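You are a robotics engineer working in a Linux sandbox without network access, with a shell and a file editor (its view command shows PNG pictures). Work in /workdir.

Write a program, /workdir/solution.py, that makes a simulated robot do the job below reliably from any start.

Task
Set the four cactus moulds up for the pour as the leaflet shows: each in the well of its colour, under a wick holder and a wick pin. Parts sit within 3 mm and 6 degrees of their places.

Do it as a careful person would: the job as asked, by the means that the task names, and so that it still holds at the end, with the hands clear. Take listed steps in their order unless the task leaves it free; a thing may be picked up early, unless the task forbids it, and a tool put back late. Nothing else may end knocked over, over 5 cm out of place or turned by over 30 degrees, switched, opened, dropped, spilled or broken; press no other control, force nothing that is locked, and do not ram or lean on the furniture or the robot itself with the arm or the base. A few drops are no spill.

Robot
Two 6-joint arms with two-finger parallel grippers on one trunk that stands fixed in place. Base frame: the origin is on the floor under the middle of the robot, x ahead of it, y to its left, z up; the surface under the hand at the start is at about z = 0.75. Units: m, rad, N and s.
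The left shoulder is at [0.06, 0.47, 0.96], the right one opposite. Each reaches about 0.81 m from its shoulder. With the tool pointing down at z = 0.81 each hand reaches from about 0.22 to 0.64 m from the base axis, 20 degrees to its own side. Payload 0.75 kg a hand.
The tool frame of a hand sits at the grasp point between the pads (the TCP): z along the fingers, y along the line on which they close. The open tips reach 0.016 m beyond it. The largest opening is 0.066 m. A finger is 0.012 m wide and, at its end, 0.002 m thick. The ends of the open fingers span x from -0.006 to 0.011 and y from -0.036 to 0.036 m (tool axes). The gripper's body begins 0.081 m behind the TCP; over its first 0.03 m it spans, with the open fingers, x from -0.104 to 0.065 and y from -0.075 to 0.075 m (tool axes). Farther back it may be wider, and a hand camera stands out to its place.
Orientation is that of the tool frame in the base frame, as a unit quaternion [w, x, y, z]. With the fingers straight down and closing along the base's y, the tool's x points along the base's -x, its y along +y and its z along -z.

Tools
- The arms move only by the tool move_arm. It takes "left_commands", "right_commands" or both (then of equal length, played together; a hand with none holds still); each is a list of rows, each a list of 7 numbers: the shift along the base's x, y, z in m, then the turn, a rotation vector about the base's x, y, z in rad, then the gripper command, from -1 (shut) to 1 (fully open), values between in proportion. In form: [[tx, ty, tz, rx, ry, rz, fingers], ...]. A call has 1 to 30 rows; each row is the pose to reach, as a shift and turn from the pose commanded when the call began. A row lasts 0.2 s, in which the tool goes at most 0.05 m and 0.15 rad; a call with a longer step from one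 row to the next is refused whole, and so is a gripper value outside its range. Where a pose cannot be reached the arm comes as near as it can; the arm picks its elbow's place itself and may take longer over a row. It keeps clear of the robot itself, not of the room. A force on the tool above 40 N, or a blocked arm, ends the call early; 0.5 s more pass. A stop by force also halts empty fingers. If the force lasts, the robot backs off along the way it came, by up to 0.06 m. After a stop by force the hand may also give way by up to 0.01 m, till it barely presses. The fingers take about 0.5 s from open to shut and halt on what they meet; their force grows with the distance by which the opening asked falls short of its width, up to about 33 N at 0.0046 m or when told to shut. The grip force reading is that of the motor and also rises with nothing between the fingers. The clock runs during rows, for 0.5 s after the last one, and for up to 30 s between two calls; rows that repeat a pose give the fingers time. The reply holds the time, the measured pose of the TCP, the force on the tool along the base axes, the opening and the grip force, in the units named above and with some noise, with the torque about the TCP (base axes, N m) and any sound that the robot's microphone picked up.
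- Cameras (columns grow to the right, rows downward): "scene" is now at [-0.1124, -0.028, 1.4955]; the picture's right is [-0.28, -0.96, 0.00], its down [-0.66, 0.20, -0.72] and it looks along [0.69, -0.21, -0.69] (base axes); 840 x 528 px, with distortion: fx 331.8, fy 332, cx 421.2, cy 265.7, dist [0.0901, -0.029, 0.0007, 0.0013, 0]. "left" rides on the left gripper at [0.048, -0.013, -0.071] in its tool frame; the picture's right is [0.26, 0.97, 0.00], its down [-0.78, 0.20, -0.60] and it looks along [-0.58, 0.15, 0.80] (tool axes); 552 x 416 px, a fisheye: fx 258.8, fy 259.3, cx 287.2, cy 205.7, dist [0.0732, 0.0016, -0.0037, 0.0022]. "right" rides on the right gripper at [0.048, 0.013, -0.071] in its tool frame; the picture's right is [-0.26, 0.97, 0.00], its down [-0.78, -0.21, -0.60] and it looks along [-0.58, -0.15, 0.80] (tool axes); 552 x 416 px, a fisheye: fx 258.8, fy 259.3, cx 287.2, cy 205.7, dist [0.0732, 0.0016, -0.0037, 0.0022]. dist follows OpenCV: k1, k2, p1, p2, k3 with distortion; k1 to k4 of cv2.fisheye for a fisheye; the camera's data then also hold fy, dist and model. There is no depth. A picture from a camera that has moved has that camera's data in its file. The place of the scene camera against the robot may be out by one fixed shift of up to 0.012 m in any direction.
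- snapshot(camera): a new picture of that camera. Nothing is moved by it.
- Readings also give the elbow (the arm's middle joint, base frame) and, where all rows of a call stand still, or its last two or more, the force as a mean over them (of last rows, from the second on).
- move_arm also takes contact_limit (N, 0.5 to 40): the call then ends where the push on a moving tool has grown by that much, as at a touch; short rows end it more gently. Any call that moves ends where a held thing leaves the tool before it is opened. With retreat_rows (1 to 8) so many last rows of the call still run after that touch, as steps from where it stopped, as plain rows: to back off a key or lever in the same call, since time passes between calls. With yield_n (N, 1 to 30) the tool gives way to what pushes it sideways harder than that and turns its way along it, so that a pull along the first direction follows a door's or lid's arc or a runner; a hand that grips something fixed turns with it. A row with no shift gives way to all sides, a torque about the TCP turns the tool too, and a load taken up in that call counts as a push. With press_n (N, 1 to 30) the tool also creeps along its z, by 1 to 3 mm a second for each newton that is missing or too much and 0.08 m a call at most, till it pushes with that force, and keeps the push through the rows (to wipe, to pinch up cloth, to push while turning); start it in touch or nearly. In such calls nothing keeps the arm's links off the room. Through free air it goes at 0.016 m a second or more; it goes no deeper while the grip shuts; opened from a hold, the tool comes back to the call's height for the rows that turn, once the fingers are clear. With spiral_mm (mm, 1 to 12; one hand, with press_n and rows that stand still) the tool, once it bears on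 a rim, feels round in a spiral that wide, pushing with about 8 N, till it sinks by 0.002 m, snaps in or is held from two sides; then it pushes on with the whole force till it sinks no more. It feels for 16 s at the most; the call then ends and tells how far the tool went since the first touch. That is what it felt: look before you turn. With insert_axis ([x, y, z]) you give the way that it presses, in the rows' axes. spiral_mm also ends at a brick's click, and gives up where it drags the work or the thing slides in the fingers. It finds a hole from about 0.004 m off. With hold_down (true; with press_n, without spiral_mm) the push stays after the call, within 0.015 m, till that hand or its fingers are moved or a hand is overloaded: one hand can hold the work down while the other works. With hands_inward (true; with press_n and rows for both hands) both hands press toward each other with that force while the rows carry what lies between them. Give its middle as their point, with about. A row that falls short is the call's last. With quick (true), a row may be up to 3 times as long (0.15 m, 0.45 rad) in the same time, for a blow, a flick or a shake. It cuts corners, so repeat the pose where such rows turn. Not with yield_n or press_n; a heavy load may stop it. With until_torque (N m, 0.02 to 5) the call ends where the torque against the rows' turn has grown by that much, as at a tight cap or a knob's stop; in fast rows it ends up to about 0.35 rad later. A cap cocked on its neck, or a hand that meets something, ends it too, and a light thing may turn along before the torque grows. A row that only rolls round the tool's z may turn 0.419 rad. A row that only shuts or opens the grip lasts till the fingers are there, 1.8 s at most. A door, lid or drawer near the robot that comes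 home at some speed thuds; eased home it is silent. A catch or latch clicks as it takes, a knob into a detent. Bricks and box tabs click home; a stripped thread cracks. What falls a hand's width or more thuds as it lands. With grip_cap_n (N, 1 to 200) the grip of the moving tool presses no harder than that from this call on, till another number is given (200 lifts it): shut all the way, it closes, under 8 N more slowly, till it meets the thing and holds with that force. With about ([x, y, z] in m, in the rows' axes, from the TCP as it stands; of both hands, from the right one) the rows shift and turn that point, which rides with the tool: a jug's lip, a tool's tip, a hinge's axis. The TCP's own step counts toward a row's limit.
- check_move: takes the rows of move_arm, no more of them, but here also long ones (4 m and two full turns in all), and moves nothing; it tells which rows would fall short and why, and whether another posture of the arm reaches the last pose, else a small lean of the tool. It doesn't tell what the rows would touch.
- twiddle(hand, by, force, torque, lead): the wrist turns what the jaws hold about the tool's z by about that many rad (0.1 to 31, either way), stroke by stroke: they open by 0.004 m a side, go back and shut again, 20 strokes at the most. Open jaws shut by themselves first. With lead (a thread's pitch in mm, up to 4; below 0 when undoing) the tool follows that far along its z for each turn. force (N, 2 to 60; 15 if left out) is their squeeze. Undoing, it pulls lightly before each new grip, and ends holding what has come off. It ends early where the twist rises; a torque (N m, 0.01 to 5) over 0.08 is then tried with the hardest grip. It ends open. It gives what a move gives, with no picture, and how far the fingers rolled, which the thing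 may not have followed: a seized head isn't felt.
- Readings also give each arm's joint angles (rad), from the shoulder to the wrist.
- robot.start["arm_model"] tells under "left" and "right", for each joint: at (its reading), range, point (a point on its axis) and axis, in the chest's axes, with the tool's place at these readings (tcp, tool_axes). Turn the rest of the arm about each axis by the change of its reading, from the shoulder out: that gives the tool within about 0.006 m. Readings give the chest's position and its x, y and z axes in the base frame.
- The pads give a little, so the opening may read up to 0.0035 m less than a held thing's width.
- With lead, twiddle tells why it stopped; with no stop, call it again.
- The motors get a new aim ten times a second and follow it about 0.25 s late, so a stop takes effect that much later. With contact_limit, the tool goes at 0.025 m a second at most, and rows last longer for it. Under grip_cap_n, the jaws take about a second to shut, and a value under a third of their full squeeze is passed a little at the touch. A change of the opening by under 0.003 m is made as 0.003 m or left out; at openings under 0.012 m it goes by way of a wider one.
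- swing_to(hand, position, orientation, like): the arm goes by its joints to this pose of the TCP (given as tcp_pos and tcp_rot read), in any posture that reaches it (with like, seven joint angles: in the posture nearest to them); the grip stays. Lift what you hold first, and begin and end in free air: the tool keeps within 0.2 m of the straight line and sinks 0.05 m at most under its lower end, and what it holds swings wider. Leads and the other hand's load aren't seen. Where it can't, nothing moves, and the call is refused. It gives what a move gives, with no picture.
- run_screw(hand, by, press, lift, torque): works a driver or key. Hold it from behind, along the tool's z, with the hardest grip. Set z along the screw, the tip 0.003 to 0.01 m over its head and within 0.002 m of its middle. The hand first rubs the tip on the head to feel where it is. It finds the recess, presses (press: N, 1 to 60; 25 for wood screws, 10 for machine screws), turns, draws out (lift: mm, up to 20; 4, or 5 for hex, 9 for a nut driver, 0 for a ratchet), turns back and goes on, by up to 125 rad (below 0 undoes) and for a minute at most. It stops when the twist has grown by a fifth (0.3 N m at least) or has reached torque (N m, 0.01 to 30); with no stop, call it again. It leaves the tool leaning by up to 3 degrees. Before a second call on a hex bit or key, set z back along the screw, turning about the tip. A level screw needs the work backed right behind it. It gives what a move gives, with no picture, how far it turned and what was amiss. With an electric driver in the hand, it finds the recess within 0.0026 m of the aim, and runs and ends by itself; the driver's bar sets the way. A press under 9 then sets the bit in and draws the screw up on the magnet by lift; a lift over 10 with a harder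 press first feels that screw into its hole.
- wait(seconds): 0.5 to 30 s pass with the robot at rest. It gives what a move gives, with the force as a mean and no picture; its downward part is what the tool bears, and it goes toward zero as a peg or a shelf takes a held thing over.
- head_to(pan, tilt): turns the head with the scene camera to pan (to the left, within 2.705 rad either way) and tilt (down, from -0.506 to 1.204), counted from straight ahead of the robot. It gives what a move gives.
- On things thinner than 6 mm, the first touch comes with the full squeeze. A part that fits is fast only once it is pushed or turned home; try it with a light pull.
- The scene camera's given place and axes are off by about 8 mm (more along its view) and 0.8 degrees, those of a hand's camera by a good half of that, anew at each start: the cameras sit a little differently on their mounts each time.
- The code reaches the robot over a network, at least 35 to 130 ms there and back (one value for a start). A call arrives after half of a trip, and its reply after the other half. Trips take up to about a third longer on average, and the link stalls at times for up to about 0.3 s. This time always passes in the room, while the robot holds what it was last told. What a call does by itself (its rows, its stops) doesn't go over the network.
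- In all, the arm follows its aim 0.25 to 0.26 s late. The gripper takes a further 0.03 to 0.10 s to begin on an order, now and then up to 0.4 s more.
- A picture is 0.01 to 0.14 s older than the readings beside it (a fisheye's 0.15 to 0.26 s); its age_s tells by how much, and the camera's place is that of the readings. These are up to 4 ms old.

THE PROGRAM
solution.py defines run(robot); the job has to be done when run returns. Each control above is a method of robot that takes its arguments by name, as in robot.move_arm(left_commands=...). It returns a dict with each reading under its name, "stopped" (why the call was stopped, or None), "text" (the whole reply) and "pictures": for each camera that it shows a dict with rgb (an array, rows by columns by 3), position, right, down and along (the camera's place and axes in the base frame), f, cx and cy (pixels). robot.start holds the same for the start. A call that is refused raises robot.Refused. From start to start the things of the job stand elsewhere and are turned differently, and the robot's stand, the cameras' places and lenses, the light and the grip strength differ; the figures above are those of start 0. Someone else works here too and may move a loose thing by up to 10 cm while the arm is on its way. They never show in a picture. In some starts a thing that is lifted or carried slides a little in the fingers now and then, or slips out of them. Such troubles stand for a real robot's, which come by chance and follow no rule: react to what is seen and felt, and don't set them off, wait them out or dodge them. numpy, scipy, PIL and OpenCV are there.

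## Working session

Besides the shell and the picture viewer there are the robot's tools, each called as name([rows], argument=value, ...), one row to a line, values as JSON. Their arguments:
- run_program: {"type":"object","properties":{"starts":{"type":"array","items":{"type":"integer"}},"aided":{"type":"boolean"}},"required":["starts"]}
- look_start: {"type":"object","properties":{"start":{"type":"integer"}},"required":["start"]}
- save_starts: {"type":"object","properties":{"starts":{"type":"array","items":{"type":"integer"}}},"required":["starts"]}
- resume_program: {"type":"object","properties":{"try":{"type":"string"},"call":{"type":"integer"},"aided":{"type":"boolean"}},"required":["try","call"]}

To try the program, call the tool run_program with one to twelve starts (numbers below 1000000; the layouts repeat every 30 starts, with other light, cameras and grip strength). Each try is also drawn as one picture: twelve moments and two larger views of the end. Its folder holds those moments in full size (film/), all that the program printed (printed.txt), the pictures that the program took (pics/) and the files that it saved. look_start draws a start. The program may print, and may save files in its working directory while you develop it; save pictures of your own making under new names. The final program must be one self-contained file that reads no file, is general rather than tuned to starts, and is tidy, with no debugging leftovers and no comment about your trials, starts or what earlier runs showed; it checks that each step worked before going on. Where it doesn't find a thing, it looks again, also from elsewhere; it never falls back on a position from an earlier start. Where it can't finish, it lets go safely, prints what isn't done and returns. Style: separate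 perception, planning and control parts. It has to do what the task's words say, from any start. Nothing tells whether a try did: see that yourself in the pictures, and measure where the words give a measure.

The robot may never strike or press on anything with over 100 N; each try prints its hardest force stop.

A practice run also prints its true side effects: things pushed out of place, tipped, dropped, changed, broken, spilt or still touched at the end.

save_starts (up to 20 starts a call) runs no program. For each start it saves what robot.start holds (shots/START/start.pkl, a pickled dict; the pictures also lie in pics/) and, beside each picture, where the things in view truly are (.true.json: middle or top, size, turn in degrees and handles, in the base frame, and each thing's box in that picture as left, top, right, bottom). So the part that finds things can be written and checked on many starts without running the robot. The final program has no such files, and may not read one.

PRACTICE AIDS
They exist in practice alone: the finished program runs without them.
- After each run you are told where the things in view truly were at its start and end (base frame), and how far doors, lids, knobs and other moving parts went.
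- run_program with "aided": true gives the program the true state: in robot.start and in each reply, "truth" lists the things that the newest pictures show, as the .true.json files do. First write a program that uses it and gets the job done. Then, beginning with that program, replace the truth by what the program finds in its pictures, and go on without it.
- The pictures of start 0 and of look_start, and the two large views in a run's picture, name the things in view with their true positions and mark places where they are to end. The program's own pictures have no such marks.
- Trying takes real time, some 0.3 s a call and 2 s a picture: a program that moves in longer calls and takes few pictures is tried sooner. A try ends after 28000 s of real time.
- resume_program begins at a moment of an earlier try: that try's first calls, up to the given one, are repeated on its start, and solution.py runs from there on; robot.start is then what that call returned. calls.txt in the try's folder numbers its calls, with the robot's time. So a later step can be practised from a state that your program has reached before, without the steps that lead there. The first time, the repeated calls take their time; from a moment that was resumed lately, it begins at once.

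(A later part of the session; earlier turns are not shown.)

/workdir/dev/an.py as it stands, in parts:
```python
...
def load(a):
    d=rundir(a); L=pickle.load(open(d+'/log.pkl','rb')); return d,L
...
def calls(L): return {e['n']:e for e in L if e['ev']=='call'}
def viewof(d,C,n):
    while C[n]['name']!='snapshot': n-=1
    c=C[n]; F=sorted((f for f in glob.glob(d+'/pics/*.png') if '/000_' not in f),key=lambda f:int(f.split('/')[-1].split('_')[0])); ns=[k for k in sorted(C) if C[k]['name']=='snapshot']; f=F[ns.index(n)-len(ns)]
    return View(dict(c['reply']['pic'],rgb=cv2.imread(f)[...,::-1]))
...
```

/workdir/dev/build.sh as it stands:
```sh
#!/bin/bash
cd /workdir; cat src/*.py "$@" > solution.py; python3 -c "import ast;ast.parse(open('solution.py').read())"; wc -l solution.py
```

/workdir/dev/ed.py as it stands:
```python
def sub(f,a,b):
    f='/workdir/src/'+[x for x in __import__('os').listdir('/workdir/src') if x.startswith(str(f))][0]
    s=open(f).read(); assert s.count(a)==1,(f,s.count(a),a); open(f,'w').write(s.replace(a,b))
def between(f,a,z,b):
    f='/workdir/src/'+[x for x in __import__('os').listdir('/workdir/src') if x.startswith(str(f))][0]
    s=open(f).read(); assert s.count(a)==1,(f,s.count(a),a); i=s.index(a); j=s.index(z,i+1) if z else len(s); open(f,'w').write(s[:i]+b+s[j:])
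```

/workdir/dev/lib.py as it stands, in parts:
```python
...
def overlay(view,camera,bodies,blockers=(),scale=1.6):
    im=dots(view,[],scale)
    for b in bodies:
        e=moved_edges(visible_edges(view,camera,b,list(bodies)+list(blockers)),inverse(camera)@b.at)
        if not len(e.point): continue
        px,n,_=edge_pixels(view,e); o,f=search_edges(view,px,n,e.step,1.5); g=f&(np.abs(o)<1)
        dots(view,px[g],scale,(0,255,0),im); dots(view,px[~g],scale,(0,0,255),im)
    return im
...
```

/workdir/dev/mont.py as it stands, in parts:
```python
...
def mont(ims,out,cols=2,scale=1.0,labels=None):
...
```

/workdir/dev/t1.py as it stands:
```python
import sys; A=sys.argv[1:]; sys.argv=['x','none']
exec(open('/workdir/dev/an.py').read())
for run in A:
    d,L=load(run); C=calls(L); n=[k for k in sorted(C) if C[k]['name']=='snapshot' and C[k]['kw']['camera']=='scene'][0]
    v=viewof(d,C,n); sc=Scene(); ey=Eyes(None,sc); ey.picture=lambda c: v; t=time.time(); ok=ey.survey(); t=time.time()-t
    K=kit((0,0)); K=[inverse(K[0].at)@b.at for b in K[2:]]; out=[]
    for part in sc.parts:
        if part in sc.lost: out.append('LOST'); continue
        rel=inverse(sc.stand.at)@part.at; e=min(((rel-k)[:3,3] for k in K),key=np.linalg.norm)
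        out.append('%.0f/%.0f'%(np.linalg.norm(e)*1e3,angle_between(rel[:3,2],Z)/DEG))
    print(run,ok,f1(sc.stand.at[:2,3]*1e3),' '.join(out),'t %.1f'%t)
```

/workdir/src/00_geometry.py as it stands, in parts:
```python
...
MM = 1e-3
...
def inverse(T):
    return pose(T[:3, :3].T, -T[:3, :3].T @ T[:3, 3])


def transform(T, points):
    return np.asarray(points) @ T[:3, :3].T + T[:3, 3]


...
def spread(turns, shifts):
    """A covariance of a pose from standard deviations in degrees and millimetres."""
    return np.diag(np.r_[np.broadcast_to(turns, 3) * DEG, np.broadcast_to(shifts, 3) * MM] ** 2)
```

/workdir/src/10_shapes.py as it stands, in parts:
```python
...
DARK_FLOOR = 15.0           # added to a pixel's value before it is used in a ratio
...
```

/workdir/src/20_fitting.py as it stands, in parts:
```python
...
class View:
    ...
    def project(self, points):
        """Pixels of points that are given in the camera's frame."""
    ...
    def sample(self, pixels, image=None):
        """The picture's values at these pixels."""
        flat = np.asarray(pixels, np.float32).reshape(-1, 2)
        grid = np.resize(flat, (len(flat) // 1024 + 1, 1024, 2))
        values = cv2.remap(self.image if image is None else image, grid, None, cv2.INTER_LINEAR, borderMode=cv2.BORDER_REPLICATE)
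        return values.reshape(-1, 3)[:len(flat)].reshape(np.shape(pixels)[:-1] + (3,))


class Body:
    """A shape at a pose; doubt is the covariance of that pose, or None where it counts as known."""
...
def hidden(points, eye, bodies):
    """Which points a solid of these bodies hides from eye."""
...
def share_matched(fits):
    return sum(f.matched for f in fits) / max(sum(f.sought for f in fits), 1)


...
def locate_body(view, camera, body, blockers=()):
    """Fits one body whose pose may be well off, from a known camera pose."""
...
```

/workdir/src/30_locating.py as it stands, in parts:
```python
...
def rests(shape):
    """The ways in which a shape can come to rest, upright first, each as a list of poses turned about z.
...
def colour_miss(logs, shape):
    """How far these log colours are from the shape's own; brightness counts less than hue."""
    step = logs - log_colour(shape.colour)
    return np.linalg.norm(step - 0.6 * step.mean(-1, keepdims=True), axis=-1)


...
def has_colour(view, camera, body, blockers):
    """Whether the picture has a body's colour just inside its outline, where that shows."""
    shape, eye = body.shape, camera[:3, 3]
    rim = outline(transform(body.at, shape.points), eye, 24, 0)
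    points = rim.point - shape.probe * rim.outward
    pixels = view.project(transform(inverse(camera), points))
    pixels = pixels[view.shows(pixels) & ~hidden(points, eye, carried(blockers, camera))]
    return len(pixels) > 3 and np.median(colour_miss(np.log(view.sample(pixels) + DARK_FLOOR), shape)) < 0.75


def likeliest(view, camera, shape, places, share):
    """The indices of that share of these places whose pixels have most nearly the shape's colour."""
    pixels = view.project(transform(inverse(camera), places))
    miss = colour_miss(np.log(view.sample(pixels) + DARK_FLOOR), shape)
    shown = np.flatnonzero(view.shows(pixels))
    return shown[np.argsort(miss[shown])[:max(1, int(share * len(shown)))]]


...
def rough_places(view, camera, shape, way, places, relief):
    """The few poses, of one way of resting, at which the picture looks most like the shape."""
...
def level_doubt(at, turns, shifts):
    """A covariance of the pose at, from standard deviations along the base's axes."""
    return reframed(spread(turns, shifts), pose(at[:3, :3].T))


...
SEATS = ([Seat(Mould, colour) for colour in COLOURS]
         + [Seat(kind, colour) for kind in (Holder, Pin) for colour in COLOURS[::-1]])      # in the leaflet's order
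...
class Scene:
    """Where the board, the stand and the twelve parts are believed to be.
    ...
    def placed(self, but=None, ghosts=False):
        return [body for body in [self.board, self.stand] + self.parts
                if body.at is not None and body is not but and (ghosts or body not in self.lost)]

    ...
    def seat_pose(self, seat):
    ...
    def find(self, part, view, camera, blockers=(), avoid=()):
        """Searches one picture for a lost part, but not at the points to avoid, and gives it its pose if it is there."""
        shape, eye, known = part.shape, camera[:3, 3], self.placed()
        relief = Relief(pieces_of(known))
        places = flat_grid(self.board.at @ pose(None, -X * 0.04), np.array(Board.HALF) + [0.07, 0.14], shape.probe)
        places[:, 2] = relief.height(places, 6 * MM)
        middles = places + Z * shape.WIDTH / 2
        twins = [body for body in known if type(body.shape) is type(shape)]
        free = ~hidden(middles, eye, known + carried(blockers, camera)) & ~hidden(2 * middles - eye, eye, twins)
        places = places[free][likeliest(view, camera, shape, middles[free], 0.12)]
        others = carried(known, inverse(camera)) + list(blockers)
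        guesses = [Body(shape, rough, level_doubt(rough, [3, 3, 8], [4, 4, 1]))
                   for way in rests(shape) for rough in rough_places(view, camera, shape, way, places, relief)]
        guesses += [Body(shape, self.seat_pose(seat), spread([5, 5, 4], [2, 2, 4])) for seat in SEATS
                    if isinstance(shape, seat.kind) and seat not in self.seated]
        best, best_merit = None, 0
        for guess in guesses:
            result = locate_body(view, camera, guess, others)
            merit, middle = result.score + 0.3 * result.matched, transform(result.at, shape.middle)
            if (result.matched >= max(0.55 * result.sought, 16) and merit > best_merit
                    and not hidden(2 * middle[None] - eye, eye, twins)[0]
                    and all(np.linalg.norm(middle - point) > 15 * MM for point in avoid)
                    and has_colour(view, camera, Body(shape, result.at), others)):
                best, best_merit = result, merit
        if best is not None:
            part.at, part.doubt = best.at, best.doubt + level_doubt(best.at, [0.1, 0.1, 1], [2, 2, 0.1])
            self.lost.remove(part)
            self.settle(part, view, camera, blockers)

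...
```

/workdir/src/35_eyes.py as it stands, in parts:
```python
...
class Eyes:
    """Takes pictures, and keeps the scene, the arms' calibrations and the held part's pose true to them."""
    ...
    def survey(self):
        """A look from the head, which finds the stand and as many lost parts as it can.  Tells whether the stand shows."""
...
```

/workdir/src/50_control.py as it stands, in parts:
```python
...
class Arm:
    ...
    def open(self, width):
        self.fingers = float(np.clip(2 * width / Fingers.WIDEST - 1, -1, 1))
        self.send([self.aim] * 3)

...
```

```bash
cd /workdir; cat > /tmp/a.py <<'EOF'
import sys; sys.argv=['x','none']
exec(open('/workdir/dev/an.py').read())
ims=[]
for run in ('012_start17','015_start28'):
    d,L=load(run); C=calls(L); n=[k for k in sorted(C) if C[k]['name']=='snapshot' and C[k]['kw']['camera']=='scene'][0]
    v=viewof(d,C,n); sc=Scene(); ey=Eyes(None,sc); ey.picture=lambda c: v; ok=ey.survey()
    im=overlay(v,ey.head,sc.placed()[6:],(),4); ims.append(im[90*4:330*4,230*4:730*4].copy())
    print(v.sample(v.project(transform(inverse(ey.head),np.array([transform(p.at,p.shape.middle) for p in sc.parts[8:]])))))
mont(ims,'/workdir/v/a.png',1,1,['a','b'])
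EOF
python3 /tmp/a.py
```

```text
[[ 57.43  56.04  57.22]
 [ 59.35  56.44  58.15]
 [ 60.11  57.36  60.15]
 [136.81  95.13  65.12]]
[[51.48 49.69 53.07]
 [56.55 54.63 57.46]
 [57.84 54.42 57.41]
 [59.74 56.92 60.75]]
```

View /workdir/v/a.png

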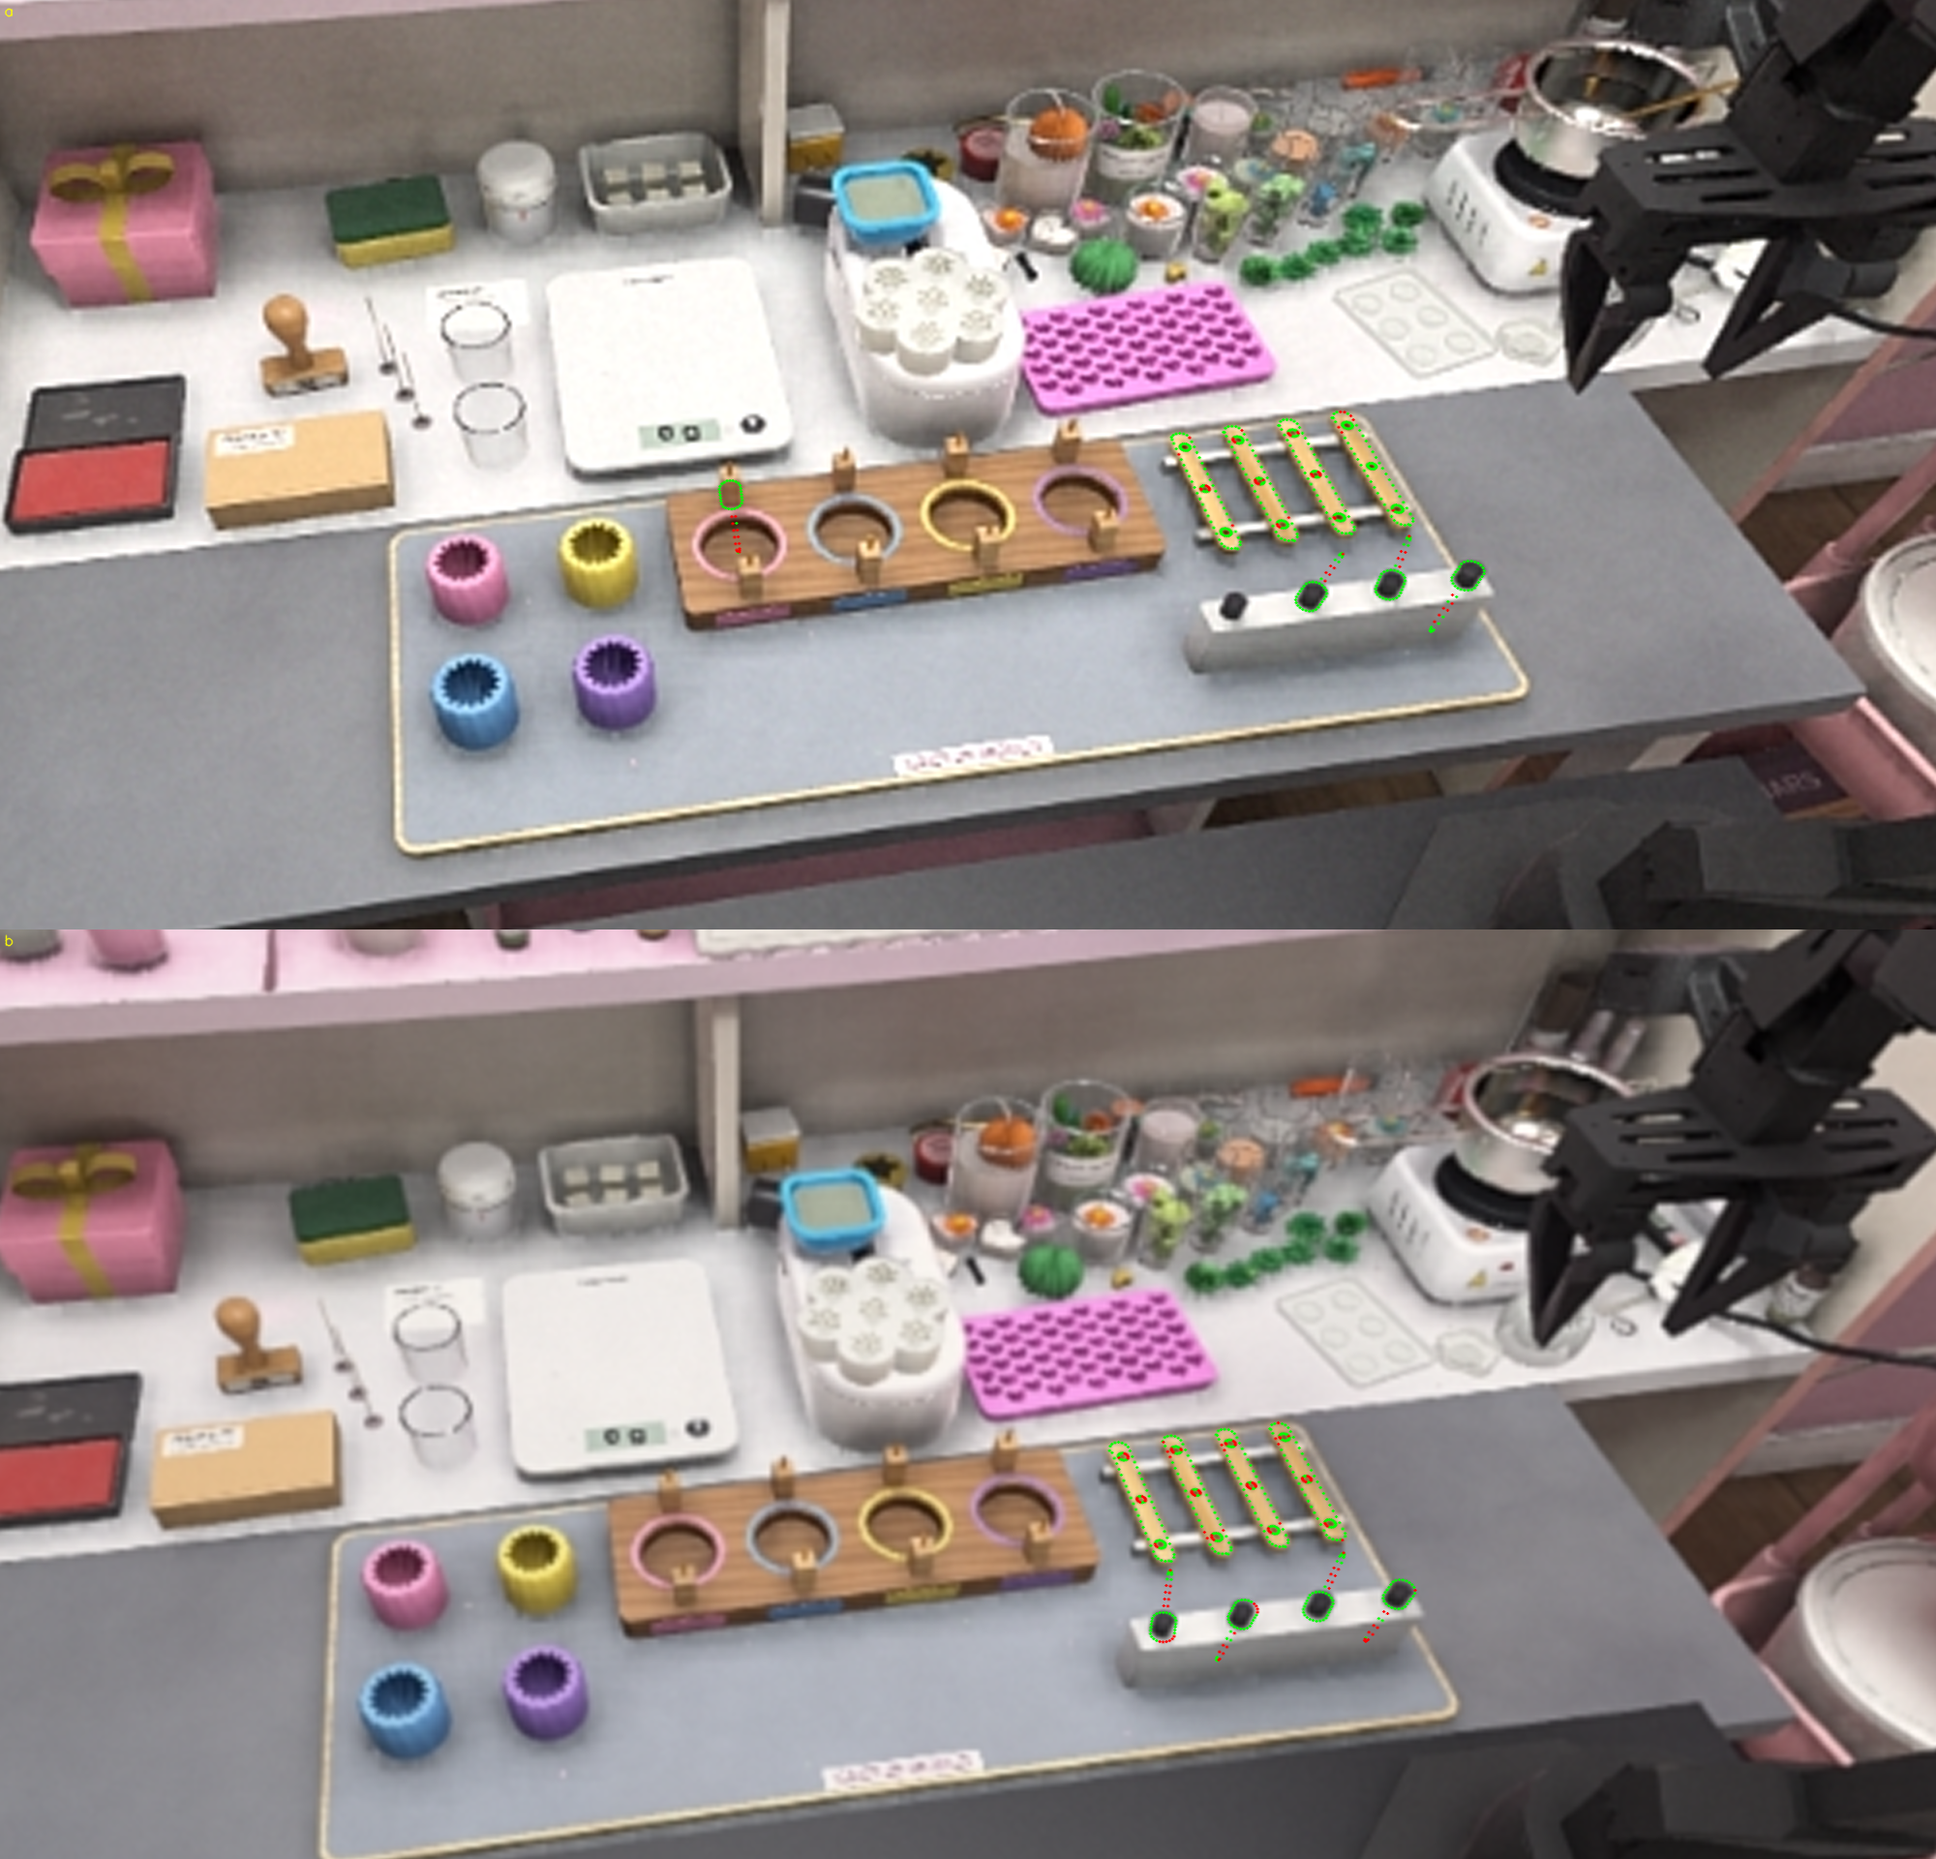

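```bash
cd /workdir; cat > /tmp/e.py <<'EOF'
exec(open('/workdir/dev/ed.py').read())
between(30,'''        guesses = [Body(shape, rough''','''        if best is not None:''','''        seats = [Body(shape, self.seat_pose(seat), spread([5, 5, 4], [2, 2, 4])) for seat in SEATS
                 if isinstance(shape, seat.kind) and seat.kind is not Pin and seat not in self.seated]
        best, best_merit = None, 0
        for fallen, way in enumerate(rests(shape)):
            guesses = [Body(shape, rough, level_doubt(rough, [3, 3, 8], [4, 4, 1]))
                       for rough in rough_places(view, camera, shape, way, places, relief)]
            for guess in guesses + seats * (not fallen):
                result = locate_body(view, camera, guess, others)
                merit, middle = (result.score + 0.3 * result.matched) * (0.7 if fallen else 1), transform(result.at, shape.middle)
                if (result.matched >= max(0.55 * result.sought, 16) and merit > best_merit
                        and not hidden(2 * middle[None] - eye, eye, twins)[0]
                        and all(np.linalg.norm(middle - point) > 15 * MM for point in avoid)
                        and has_colour(view, camera, Body(shape, result.at), others)):
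                    best, best_merit = result, merit
            if best is not None and share_matched([best]) > 0.7:
                break
''')
sub(30,'''    return len(pixels) > 3 and np.median(colour_miss(np.log(view.sample(pixels) + DARK_FLOOR), shape)) < 0.75
''','''    miss = colour_miss(np.log(view.sample(pixels) + DARK_FLOOR), shape)
    return len(miss) > 3 and np.median(miss) < (0.45 if isinstance(shape, Pin) else 0.75)
''')
EOF
python3 /tmp/e.py; python3 dev/t1.py 011_start3 012_start17 014_start27 015_start28 012_start3;  dev/build.sh dev/hook.py
```

```text
011_start3 True [417.5 -137.1] 2/0 2/0 2/0 2/0 3/0 2/1 3/0 3/1 3/0 3/0 3/0 3/0 t 9.1
012_start17 True [481.8 -218.6] 3/0 3/0 3/0 3/0 2/0 2/0 2/0 2/0 2/0 2/0 2/0 1/0 t 10.8
014_start27 True [447.7 -190.8] 1/0 2/0 2/0 2/0 2/0 2/0 2/0 3/0 2/0 2/0 3/0 3/0 t 9.8
015_start28 True [427.9 -238.6] 3/0 3/0 3/0 2/0 1/0 1/0 2/0 2/0 2/0 2/0 2/0 3/0 t 9.8
012_start3 True [417.2 -136.8] 1/0 2/0 1/0 2/0 3/0 4/0 3/0 3/1 4/0 4/0 4/0 4/0 t 10.2
1958 solution.py
```

run_program(starts=[28,27], aided=true)

```text
start 28: the program ran to its end; ended at 660 s after 415 calls; force stops 0; side effects: none; picture: runs/016_start28/film.png
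truly, at the start (base frame, m): pink cactus mould middle [0.415, 0.135, 0.779], turned -90.0 degrees; three-hole wick holder middle [0.415, -0.38, 0.773], turned -90.0 degrees; wick pin middle [0.285, -0.34, 0.792], turned -90.0 degrees; blue cactus mould middle [0.315, 0.135, 0.779], turned -90.0 degrees; three-hole wick holder middle [0.415, -0.42, 0.773], turned -90.0 degrees; wick pin middle [0.285, -0.39, 0.792], turned -90.0 degrees; yellow cactus mould middle [0.415, 0.047, 0.779], turned -90.0 degrees; three-hole wick holder middle [0.415, -0.46, 0.773], turned -90.0 degrees; wick pin middle [0.285, -0.44, 0.792], turned -90.0 degrees; purple cactus mould middle [0.315, 0.047, 0.779], turned -90.0 degrees; three-hole wick holder middle [0.415, -0.5, 0.773], turned -90.0 degrees; wick pin middle [0.285, -0.49, 0.792], turned -90.0 degrees; mould stand middle [0.415, -0.17, 0.789], turned -90.0 degrees; cactus mould board middle [0.355, -0.17, 0.778], turned -90.0 degrees; seven-cup succulent mould middle [0.561, -0.213, 0.836], turned -80.0 degrees; kitchen scale tare button middle [0.539, -0.08, 0.769], slid to -0.0 (shut 0.0, open 0.002)
truly, at the end (base frame, m): pink cactus mould middle [0.416, -0.05, 0.787], turned -90.0 degrees; three-hole wick holder middle [0.415, -0.05, 0.81], turned -90.0 degrees; wick pin middle [0.416, -0.05, 0.799], turned -89.0 degrees; blue cactus mould middle [0.416, -0.129, 0.787], turned -90.0 degrees; three-hole wick holder middle [0.416, -0.129, 0.81], turned -90.0 degrees; wick pin middle [0.416, -0.13, 0.799], turned -92.0 degrees; yellow cactus mould middle [0.416, -0.209, 0.787], turned -90.0 degrees; three-hole wick holder middle [0.415, -0.21, 0.81], turned -90.0 degrees; wick pin middle [0.416, -0.21, 0.799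], turned -89.0 degrees; purple cactus mould middle [0.415, -0.29, 0.787], turned -90.0 degrees; three-hole wick holder middle [0.415, -0.29, 0.81], turned -90.0 degrees; wick pin middle [0.414, -0.29, 0.799], turned -90.0 degrees; small flower mould middle [0.534, -0.683, 0.756], turned -65.0 degrees; flat daisy mould middle [0.573, -0.611, 0.755], turned -77.0 degrees; ink pad middle [0.6, 0.395, 0.758], turned -90.0 degrees; pink heart mould middle [0.584, -0.391, 0.756], turned -87.0 degrees
truly, parts that move: kitchen scale tare button slides from 0 (shut) to 2 (open) mm: -0 at the start, -0 to -0 on the way, -0 at the end; tool case lid turns from 0 (shut) to 100 (open) degrees: -0 at the start, -0 to -0 on the way, -0 at the end
a part isn't where it was; looking again
calls 415 cpu 31 mishaps [105]

start 27: the program ran to its end; ended at 684 s after 459 calls; force stops 0; side effects: none; picture: runs/016_start27/film.png
truly, at the start (base frame, m): pink cactus mould middle [0.465, 0.135, 0.779], turned -90.0 degrees; three-hole wick holder middle [0.465, -0.38, 0.773], turned -90.0 degrees; wick pin middle [0.335, -0.34, 0.792], turned -90.0 degrees; blue cactus mould middle [0.365, 0.135, 0.779], turned -90.0 degrees; three-hole wick holder middle [0.465, -0.42, 0.773], turned -90.0 degrees; wick pin middle [0.335, -0.39, 0.792], turned -90.0 degrees; yellow cactus mould middle [0.465, 0.047, 0.779], turned -90.0 degrees; three-hole wick holder middle [0.465, -0.46, 0.773], turned -90.0 degrees; wick pin middle [0.335, -0.44, 0.792], turned -90.0 degrees; purple cactus mould middle [0.365, 0.047, 0.779], turned -90.0 degrees; three-hole wick holder middle [0.465, -0.5, 0.773], turned -90.0 degrees; wick pin middle [0.335, -0.49, 0.792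], turned -90.0 degrees; cactus mould board middle [0.405, -0.17, 0.778], turned -90.0 degrees; mould stand middle [0.465, -0.17, 0.789], turned -90.0 degrees; brown mailer box middle [0.602, 0.25, 0.763], turned -88.0 degrees; seven-cup succulent mould middle [0.611, -0.213, 0.836], turned -80.0 degrees
truly, at the end (base frame, m): pink cactus mould middle [0.466, -0.05, 0.787], turned -90.0 degrees; three-hole wick holder middle [0.465, -0.051, 0.81], turned -90.0 degrees; wick pin middle [0.466, -0.05, 0.799], turned -90.0 degrees; blue cactus mould middle [0.466, -0.13, 0.787], turned -160.0 degrees; three-hole wick holder middle [0.465, -0.13, 0.81], turned -90.0 degrees; wick pin middle [0.465, -0.13, 0.799], turned -93.0 degrees; yellow cactus mould middle [0.465, -0.211, 0.787], turned 180.0 degrees; three-hole wick holder middle [0.465, -0.211, 0.81], turned -90.0 degrees; wick pin middle [0.465, -0.211, 0.799], turned -92.0 degrees; purple cactus mould middle [0.465, -0.291, 0.787], turned -90.0 degrees; three-hole wick holder middle [0.465, -0.29, 0.81], turned -90.0 degrees; wick pin middle [0.465, -0.29, 0.799], turned -93.0 degrees; small flower mould middle [0.584, -0.683, 0.756], turned -65.0 degrees; cactus mould board middle [0.405, -0.17, 0.778], turned -90.0 degrees; flat daisy mould middle [0.623, -0.611, 0.755], turned -77.0 degrees; cactus mould middle [0.587, -0.738, 0.769], turned -90.0 degrees
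truly, parts that move: kitchen scale tare button slides from 0 (shut) to 2 (open) mm: -0 at the start, -0 to -0 on the way, -0 at the end; tool case lid turns from 0 (shut) to 100 (open) degrees: -0 at the start, -0 to -0 on the way, -0 at the end
calls 459 cpu 36 mishaps []
```

View /workdir/runs/016_start28/film.png

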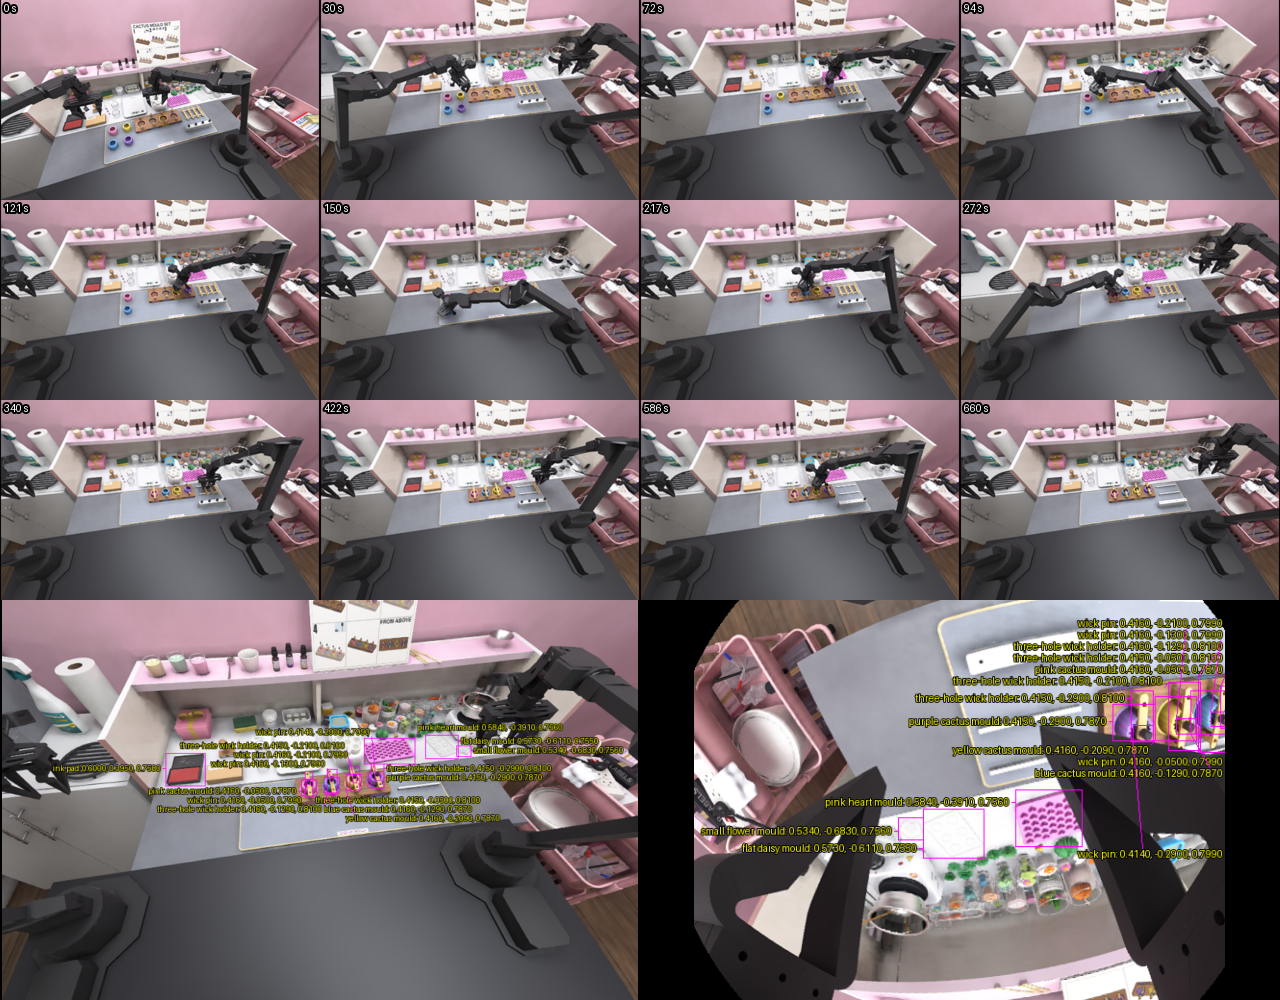

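```bash
cd /workdir; python3 dev/an.py show 016_start28 92 200 | cut -c1-190
```

```text
93  mv r g F [-0.7 1.1 -12.6] err [0.6 -0.7 -0.2] 0.3° w 46.3 F [1.3 0.2 1.4]
94 look [-0.1 -0.2 -0.3] 0.1° stand:81 load:76 dload [-0.0 -0.0 -0.0 -0.0 -0.0 0.0] togoal [0.3 -1.0 22.9] tilt 0.4 E[-0.5 0.1 -0.1] t0
95  mv r g F [-0.5 0.9 -5.5] err [0.2 -0.7 -0.5] 0.3° w 46.3 F [1.0 0.2 1.8]
96 look [0.1 0.2 0.1] 0.1° stand:77 load:75 dload [-0.0 0.0 -0.0 -0.0 -0.0 0.0] togoal [0.6 -0.5 17.0] tilt 0.3 E[-0.5 -0.5 -0.0] t1
97  mv r g   [-0.4 0.4 -8.6] err [1.4 0.2 1.2] 0.4° w 46.3 F [-0.6 -1.6 4.8]
98 look [-0.1 -0.1 0.3] 0.0° stand:74 load:87 dload [0.0 -0.0 0.0 -0.0 0.0 0.0] togoal [0.9 -0.2 10.0] tilt 0.3 E[-1.2 -0.2 -0.0] t1
99  mv r g   [-0.7 0.3 -9.3] err [-0.3 -0.6 2.0] 0.2° w 46.1 F [-4.2 -4.0 7.7]
100 look [-0.1 -0.0 -0.0] 0.1° stand:71 load:89 dload [-0.2 11.3 0.2 -3.1 0.1 3.6] togoal [1.3 0.9 4.5] tilt 11.3 E[-0.5 -0.8 0.1] t12
101  mv r g   [3.7 3.8 -3.7] err [-1.0 -1.1 2.7] 0.4° w 46.1 F [-7.0 -6.2 7.8]
102 look [0.0 -0.1 -0.4] 0.1° stand:77 load:82 dload [-0.2 10.4 -0.4 -2.8 0.0 3.1] togoal [1.0 0.6 4.5] tilt 10.7 E[-0.6 -1.0 0.2] t11
104  mv r g F [0.0 0.0 30.0] err [0.5 1.7 1.4] 0.2° w 58.1 F [1.3 1.1 -2.3]
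105 look [0.4 -0.1 -0.2] 0.1° stand:88 Mbl:28 
105 MISHAP a part isn't where it was
105 # recover 
106  mv r g   [0.0 0.0 57.1] err [-0.5 0.9 -0.1] 0.1° w 58.1 F [0.2 0.2 -1.1]
107 swing_to None
109 look [0.3 0.0 0.4] 0.1° board:92 stand:81 
109 find Mbl True [429.0 -131.3 771.5][-1.3 -1.3 9.8]
===== ('Mould', 'blue')
--- pick Mbl right [429.0 -131.3 771.5] lean 10
110  mv r   F [-6.2 -6.4 -37.5] err [0.3 -1.0 -0.6] 0.2° w 66.0 F [-2.0 -1.6 0.4]
112 look [-0.4 0.0 -0.4] 0.1° stand:90 
112 accept Mbl False [0.9 40.9 12.6] tilt 10.5
113  mv r   F [0.0 0.8 -27.0] err [0.1 -1.0 0.7] 0.1° w 66.0 F [0.6 -0.3 2.3]
114 look [-0.2 -0.0 -0.2] 0.1° stand:91 
115  mv r g F [0.1 1.1 -17.5] err [-0.3 0.3 -0.3] 0.2° w 66.0 F [0.5 -0.3 1.8]
116 look [-0.0 -0.0 -0.2] 0.1° stand:83 
117 shut w 46.3 f 9.8
118 look [-0.2 -0.1 0.0] 0.1° stand:82 load:86 dload [-1.9 -4.3 -0.6 1.3 -0.5 -0.5] E[-1.8 -0.9 1.0] t7
119  mv r g   [0.0 0.0 26.4] err [-1.4 0.2 -0.9] 0.1° w 46.3 F [0.7 -0.8 -2.9]
120 look [0.5 0.1 0.4] 0.1° stand:86 load:85 dload [0.1 0.2 -0.0 -0.1 0.0 -0.0] E[-1.5 -0.6 0.8] t8
--- place [0.0 40.0 8.0]
121  mv r   F [0.0 0.0 39.3] err [-1.4 0.1 -1.0] 0.2° w 46.3 F [0.3 1.2 -2.4]
122  mv r   F [6.5 1.3 1.0] err [0.3 1.3 -0.6] 0.4° w 46.3 F [-2.6 -2.8 -0.9]
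123  mv r   F [-0.3 -1.3 -32.2] err [-0.4 -0.0 -0.0] 0.4° w 46.3 F [1.2 0.2 0.5]
124 look [-0.1 -0.3 -0.8] 0.1° stand:88 load:85 dload [0.0 0.1 -0.0 -0.0 0.0 0.0] togoal [-0.5 -0.4 35.6] tilt 0.0 E[-1.5 -0.4 1.6] t1
125  mv r g F [0.5 0.4 -12.2] err [0.4 -0.0 0.9] 0.1° w 46.3 F [1.2 -0.1 0.5]
126 look [-0.0 0.0 -0.0] 0.1° stand:86 load:85 dload [0.0 0.0 -0.0 -0.0 0.0 0.0] togoal [0.4 0.1 24.3] tilt 0.1 E[-1.5 -1.0 1.3] t1
127  mv r g F [-0.4 -0.0 -6.9] err [-0.6 -1.3 0.4] 0.1° w 46.3 F [-0.7 -0.3 -0.2]
128 look [-0.2 -0.1 -0.0] 0.1° stand:86 load:85 dload [0.0 -0.0 -0.0 -0.0 0.0 0.0] togoal [-0.8 -1.3 17.8] tilt 0.0 E[-1.8 -1.3 1.8] t1
129  mv r g   [0.0 0.0 12.6] err [0.8 0.5 1.2] 0.1° w 46.3 F [1.1 1.0 -3.0]
130 look [0.2 -0.1 0.0] 0.1° stand:87 load:88 dload [0.0 -0.0 -0.0 -0.0 0.0 0.0] togoal [0.4 -0.9 31.6] tilt 0.1 E[-1.6 -0.9 1.6] t1
131  mv r g F [-0.4 1.0 -8.2] err [1.6 0.2 1.4] 0.4° w 46.3 F [-0.6 -0.5 0.9]
132 look [-0.2 -0.0 -0.1] 0.0° stand:88 load:85 dload [0.0 0.0 0.0 0.0 0.0 -0.0] togoal [1.4 0.4 24.6] tilt 0.4 E[-1.6 -0.7 1.6] t1
133  mv r g F [-1.3 -0.2 -7.2] err [-0.9 0.2 -0.3] 0.4° w 46.3 F [0.0 -1.0 0.3]
134 look [0.0 0.0 0.1] 0.0° stand:88 load:85 dload [0.0 -0.0 0.0 0.0 -0.0 -0.0] togoal [-0.8 0.5 17.2] tilt 0.3 E[-0.8 -0.6 1.2] t1
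135  mv r g   [0.9 -0.3 -8.8] err [-0.7 0.2 1.9] 0.2° w 46.3 F [-1.8 -1.4 3.5]
136 look [-0.1 -0.0 -0.2] 0.1° stand:88 load:89 dload [0.0 0.0 -0.0 -0.0 -0.0 -0.0] togoal [-1.0 0.3 10.1] tilt 0.2 E[-1.0 -0.8 1.1] t1
137  mv r g   [1.0 -0.2 -9.4] err [-1.4 -1.3 2.4] 0.4° w 46.1 F [-6.9 -6.5 8.0]
138 look [-0.0 -0.1 0.0] 0.0° stand:83 load:81 dload [0.5 9.7 0.1 -2.9 0.2 2.8] togoal [0.0 0.2 5.4] tilt 9.3 E[-1.1 -1.2 1.2] t11
139  mv r g   [3.6 3.8 -5.0] err [-0.3 0.1 1.9] 0.1° w 46.3 F [-3.3 -3.5 4.1]
140 look [-0.1 -0.3 -0.5] 0.0° stand:87 load:78 dload [-0.0 -0.0 0.1 -0.0 0.0 0.1] togoal [-0.4 -0.6 2.2] tilt 0.1 E[-1.4 -1.6 1.2] t2
142  mv r g F [0.0 0.0 30.0] err [-0.1 0.2 0.5] 0.3° w 58.3 F [1.2 -0.6 -3.3]
143 look [0.2 -0.1 -0.3] 0.0° stand:88 
143 accept Mbl True [0.0 40.4 8.6] tilt 0.4
===== ('Mould', 'pink')
144  mv r   F [0.0 0.0 20.5] err [-0.3 0.1 0.3] 0.1° w 58.3 F [0.1 1.2 -2.2]
145  mv r   F [-131.1 -390.2 179.0] err [1.3 0.2 0.2] 0.6° w 58.3 F [-0.3 -0.5 -1.8]
146 swing_to None
--- pick Mpi left [431.1 133.2 759.0] lean 15
147  mv l   F [114.4 -383.4 -184.1] err [-0.4 -0.0 0.5] 0.2° w 66.0 F [-0.8 1.9 0.6]
149 look [-0.2 0.3 0.3] 0.3° board:100 
150  mv l   F [0.3 -0.0 -29.0] err [-1.4 -0.3 -1.9] 0.3° w 66.0 F [-0.2 0.7 1.8]
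151 look [-0.0 0.6 0.1] 0.1° board:100 
152  mv l g F [1.3 -0.3 -15.1] err [0.4 -0.5 0.6] 0.2° w 66.0 F [0.0 -0.1 1.1]
153 look [0.1 -0.2 0.1] 0.0° board:97 
154 shut w 46.3 f 9.9
155 look [-0.0 0.1 0.0] 0.0° board:96 load:80 dload [0.2 -0.5 0.2 -0.7 0.3 1.1] E[-1.6 0.9 1.2] t0
156  mv l g   [0.0 0.0 26.4] err [-0.2 0.4 -1.0] 0.2° w 46.3 F [-0.2 0.3 -3.3]
157 look [-0.1 0.0 -0.1] 0.0° board:96 load:82 dload [0.0 0.1 0.0 -0.0 -0.0 0.0] E[-0.2 0.9 -0.4] t0
--- place [0.0 120.0 8.0]
158  mv l   F [0.0 0.0 52.7] err [0.4 -0.0 -0.2] 0.2° w 46.3 F [1.1 -0.6 -3.9]
159  mv l   F [-1.1 -185.8 0.2] err [1.1 0.2 -0.5] 0.3° w 46.3 F [-3.0 5.6 -1.0]
160  mv l   F [-1.1 -0.2 -33.3] err [0.6 0.4 -1.3] 0.4° w 46.3 F [-1.1 2.7 0.3]
161 look [-0.1 -0.6 -1.2] 0.4° board:100 stand:84 load:81 dload [0.0 0.1 -0.0 -0.0 0.0 0.0] togoal [0.4 -0.1 33.9] tilt 0.2 E[-0.6 -0.2 -0.1] t0
162  mv l g F [-0.4 0.2 -10.5] err [-1.3 0.3 -0.1] 0.3° w 46.3 F [-1.5 2.3 0.4]
163 look [0.1 -0.0 0.4] 0.1° board:100 stand:83 load:82 dload [0.0 0.0 -0.0 -0.0 0.0 0.0] togoal [-1.1 0.4 23.7] tilt 0.2 E[-1.1 0.3 -0.3] t0
164  mv l g F [1.1 -0.3 -6.3] err [-0.6 -0.5 0.0] 0.3° w 46.3 F [-0.8 2.6 1.4]
165 look [-0.1 0.0 0.0] 0.0° board:100 stand:81 load:81 dload [0.0 0.0 -0.0 -0.0 0.0 0.0] togoal [-0.7 -0.3 17.5] tilt 0.2 E[-0.7 -0.4 0.5] t0
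166  mv l g   [0.7 0.4 -9.1] err [-0.7 -0.9 1.3] 0.3° w 46.3 F [0.2 0.5 1.0]
167 look [0.1 -0.0 -0.0] 0.0° board:100 stand:74 load:88 dload [0.0 0.0 0.0 0.0 0.0 -0.0] togoal [-0.4 -0.9 9.7] tilt 0.1 E[-0.4 0.1 -0.3] t0
168  mv l g   [0.4 0.9 -9.0] err [-0.1 -0.2 1.8] 0.2° w 46.1 F [0.0 0.6 2.0]
169 look [0.0 -0.0 0.1] 0.0° board:100 stand:76 load:92 dload [0.0 0.6 -0.0 -0.2 -0.0 0.1] togoal [0.1 -0.3 2.7] tilt 0.5 E[-1.0 -0.1 -0.3] t1
170  mv l g   [0.1 0.0 -2.0] err [-0.1 0.1 1.9] 0.2° w 46.1 F [-2.9 5.4 0.7]
171 look [0.0 -0.0 -0.1] 0.0° board:100 stand:75 load:93 dload [-0.0 0.2 -0.0 -0.1 -0.0 0.1] togoal [-0.0 0.0 2.6] tilt 0.4 E[-1.1 0.1 0.6] t1
173  mv l g F [0.0 0.0 30.0] err [0.2 -0.6 3.4] 0.4° w 58.1 F [0.5 -1.1 -1.3]
174 look [-0.6 -0.2 0.1] 0.1° board:100 stand:91 
174 accept Mpi True [0.1 119.7 8.2] tilt 0.2
===== ('Holder', 'pink')
175  mv l   F [0.0 0.0 16.5] err [0.5 -0.5 0.9] 0.2° w 58.1 F [1.0 -0.8 -2.9]
177  mv l   F [-129.9 574.6 172.8] err [-0.7 0.5 -1.5] 0.5° w 58.1 F [-0.6 -0.7 -2.1]
178 swing_to None
--- pick H1 right [425.7 -382.6 771.0] lean 8
179  mv r   F [118.6 133.3 -198.0] err [-1.4 -1.1 1.9] 0.2° w 58.3 F [-3.1 0.0 0.4]
181 look [-0.8 -0.5 -0.7] 0.2° board:96 stand:96 
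182  mv r   F [0.8 0.6 -28.9] err [0.3 0.2 -0.1] 0.2° w 28.3 F [0.2 -0.2 1.7]
183 look [-0.3 -0.2 -0.6] 0.0° board:100 stand:96 
184  mv r g F [-0.0 0.0 -16.3] err [1.4 0.9 -0.8] 0.3° w 28.3 F [0.2 0.8 1.0]
185 look [-0.3 -0.5 -0.4] 0.0° board:100 stand:70 
186 shut w 13.4 f 20.7
187 look [0.0 -0.0 0.0] 0.0° board:96 stand:80 H0:57 load:96 dload [-0.4 -0.1 0.1 -0.4 -0.1 0.1] E[-0.6 0.2 -0.5] t0
188  mv r g   [0.0 0.0 23.0] err [1.3 1.6 1.3] 0.6° w 13.4 F [2.1 0.8 -1.7]
189 look [-0.2 0.2 0.4] 0.1° board:92 stand:94 load:87 dload [-0.2 0.0 0.0 -0.0 -0.0 -0.0] E[-0.3 -0.1 0.1] t0
--- place [0.0 120.0 49.0]
190  mv r   F [0.0 0.0 38.5] err [1.6 0.5 0.3] 0.4° w 13.4 F [0.2 0.2 -2.0]
191  mv r   F [1.5 327.5 6.4] err [-0.6 0.1 0.1] 0.5° w 13.4 F [-2.5 -3.7 -0.3]
192 look [0.5 -0.0 -0.5] 0.2° board:92 stand:93 H2:58 load:84 dload [-0.1 -0.0 0.0 0.0 -0.0 -0.0] togoal [-0.2 0.2 32.7] tilt 0.1 E[-0.2 0.1 0.2] t0
193  mv r g F [0.2 -0.2 -12.6] err [0.1 0.8 -1.4] 0.2° w 13.4 F [0.4 -0.7 1.3]
194 look [0.2 -0.2 0.0] 0.0° board:100 stand:89 load:87 dload [-0.1 0.0 0.0 0.0 -0.0 -0.0] togoal [0.3 0.5 18.6] tilt 0.2 E[-0.6 -0.5 0.1] t0
195  mv r g F [-0.3 -0.6 -4.6] err [-0.4 -0.0 -0.1] 0.2° w 13.4 F [-0.4 -1.7 1.1]
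196 look [-0.1 -0.0 -0.0] 0.0° stand:87 load:87 dload [-0.1 -0.0 0.0 0.0 -0.0 0.0] togoal [-0.5 0.0 13.9] tilt 0.3 E[-0.4 -0.0 0.4] t0
197  mv r g   [0.5 -0.1 -8.9] err [0.0 0.1 -0.8] 0.3° w 13.4 F [-0.1 -0.5 0.9]
198 look [-0.0 -0.1 0.1] 0.1° stand:92 load:92 dload [0.0 1.1 -0.1 -0.2 -0.0 0.2] togoal [0.0 -0.1 4.4] tilt 1.3 E[-1.0 -0.2 0.9] t2
199  mv r g   [0.3 0.1 -0.9] err [-0.1 -0.2 -0.1] 0.6° w 13.4 F [-2.8 -3.4 0.5]
200 look [-0.0 0.0 -0.2] 0.0° stand:93 load:85 dload [-0.0 0.1 0.0 -0.0 0.0 -0.0] togoal [-0.1 0.2 3.2] tilt 0.5 E[-0.1 0.1 0.7] t1
```

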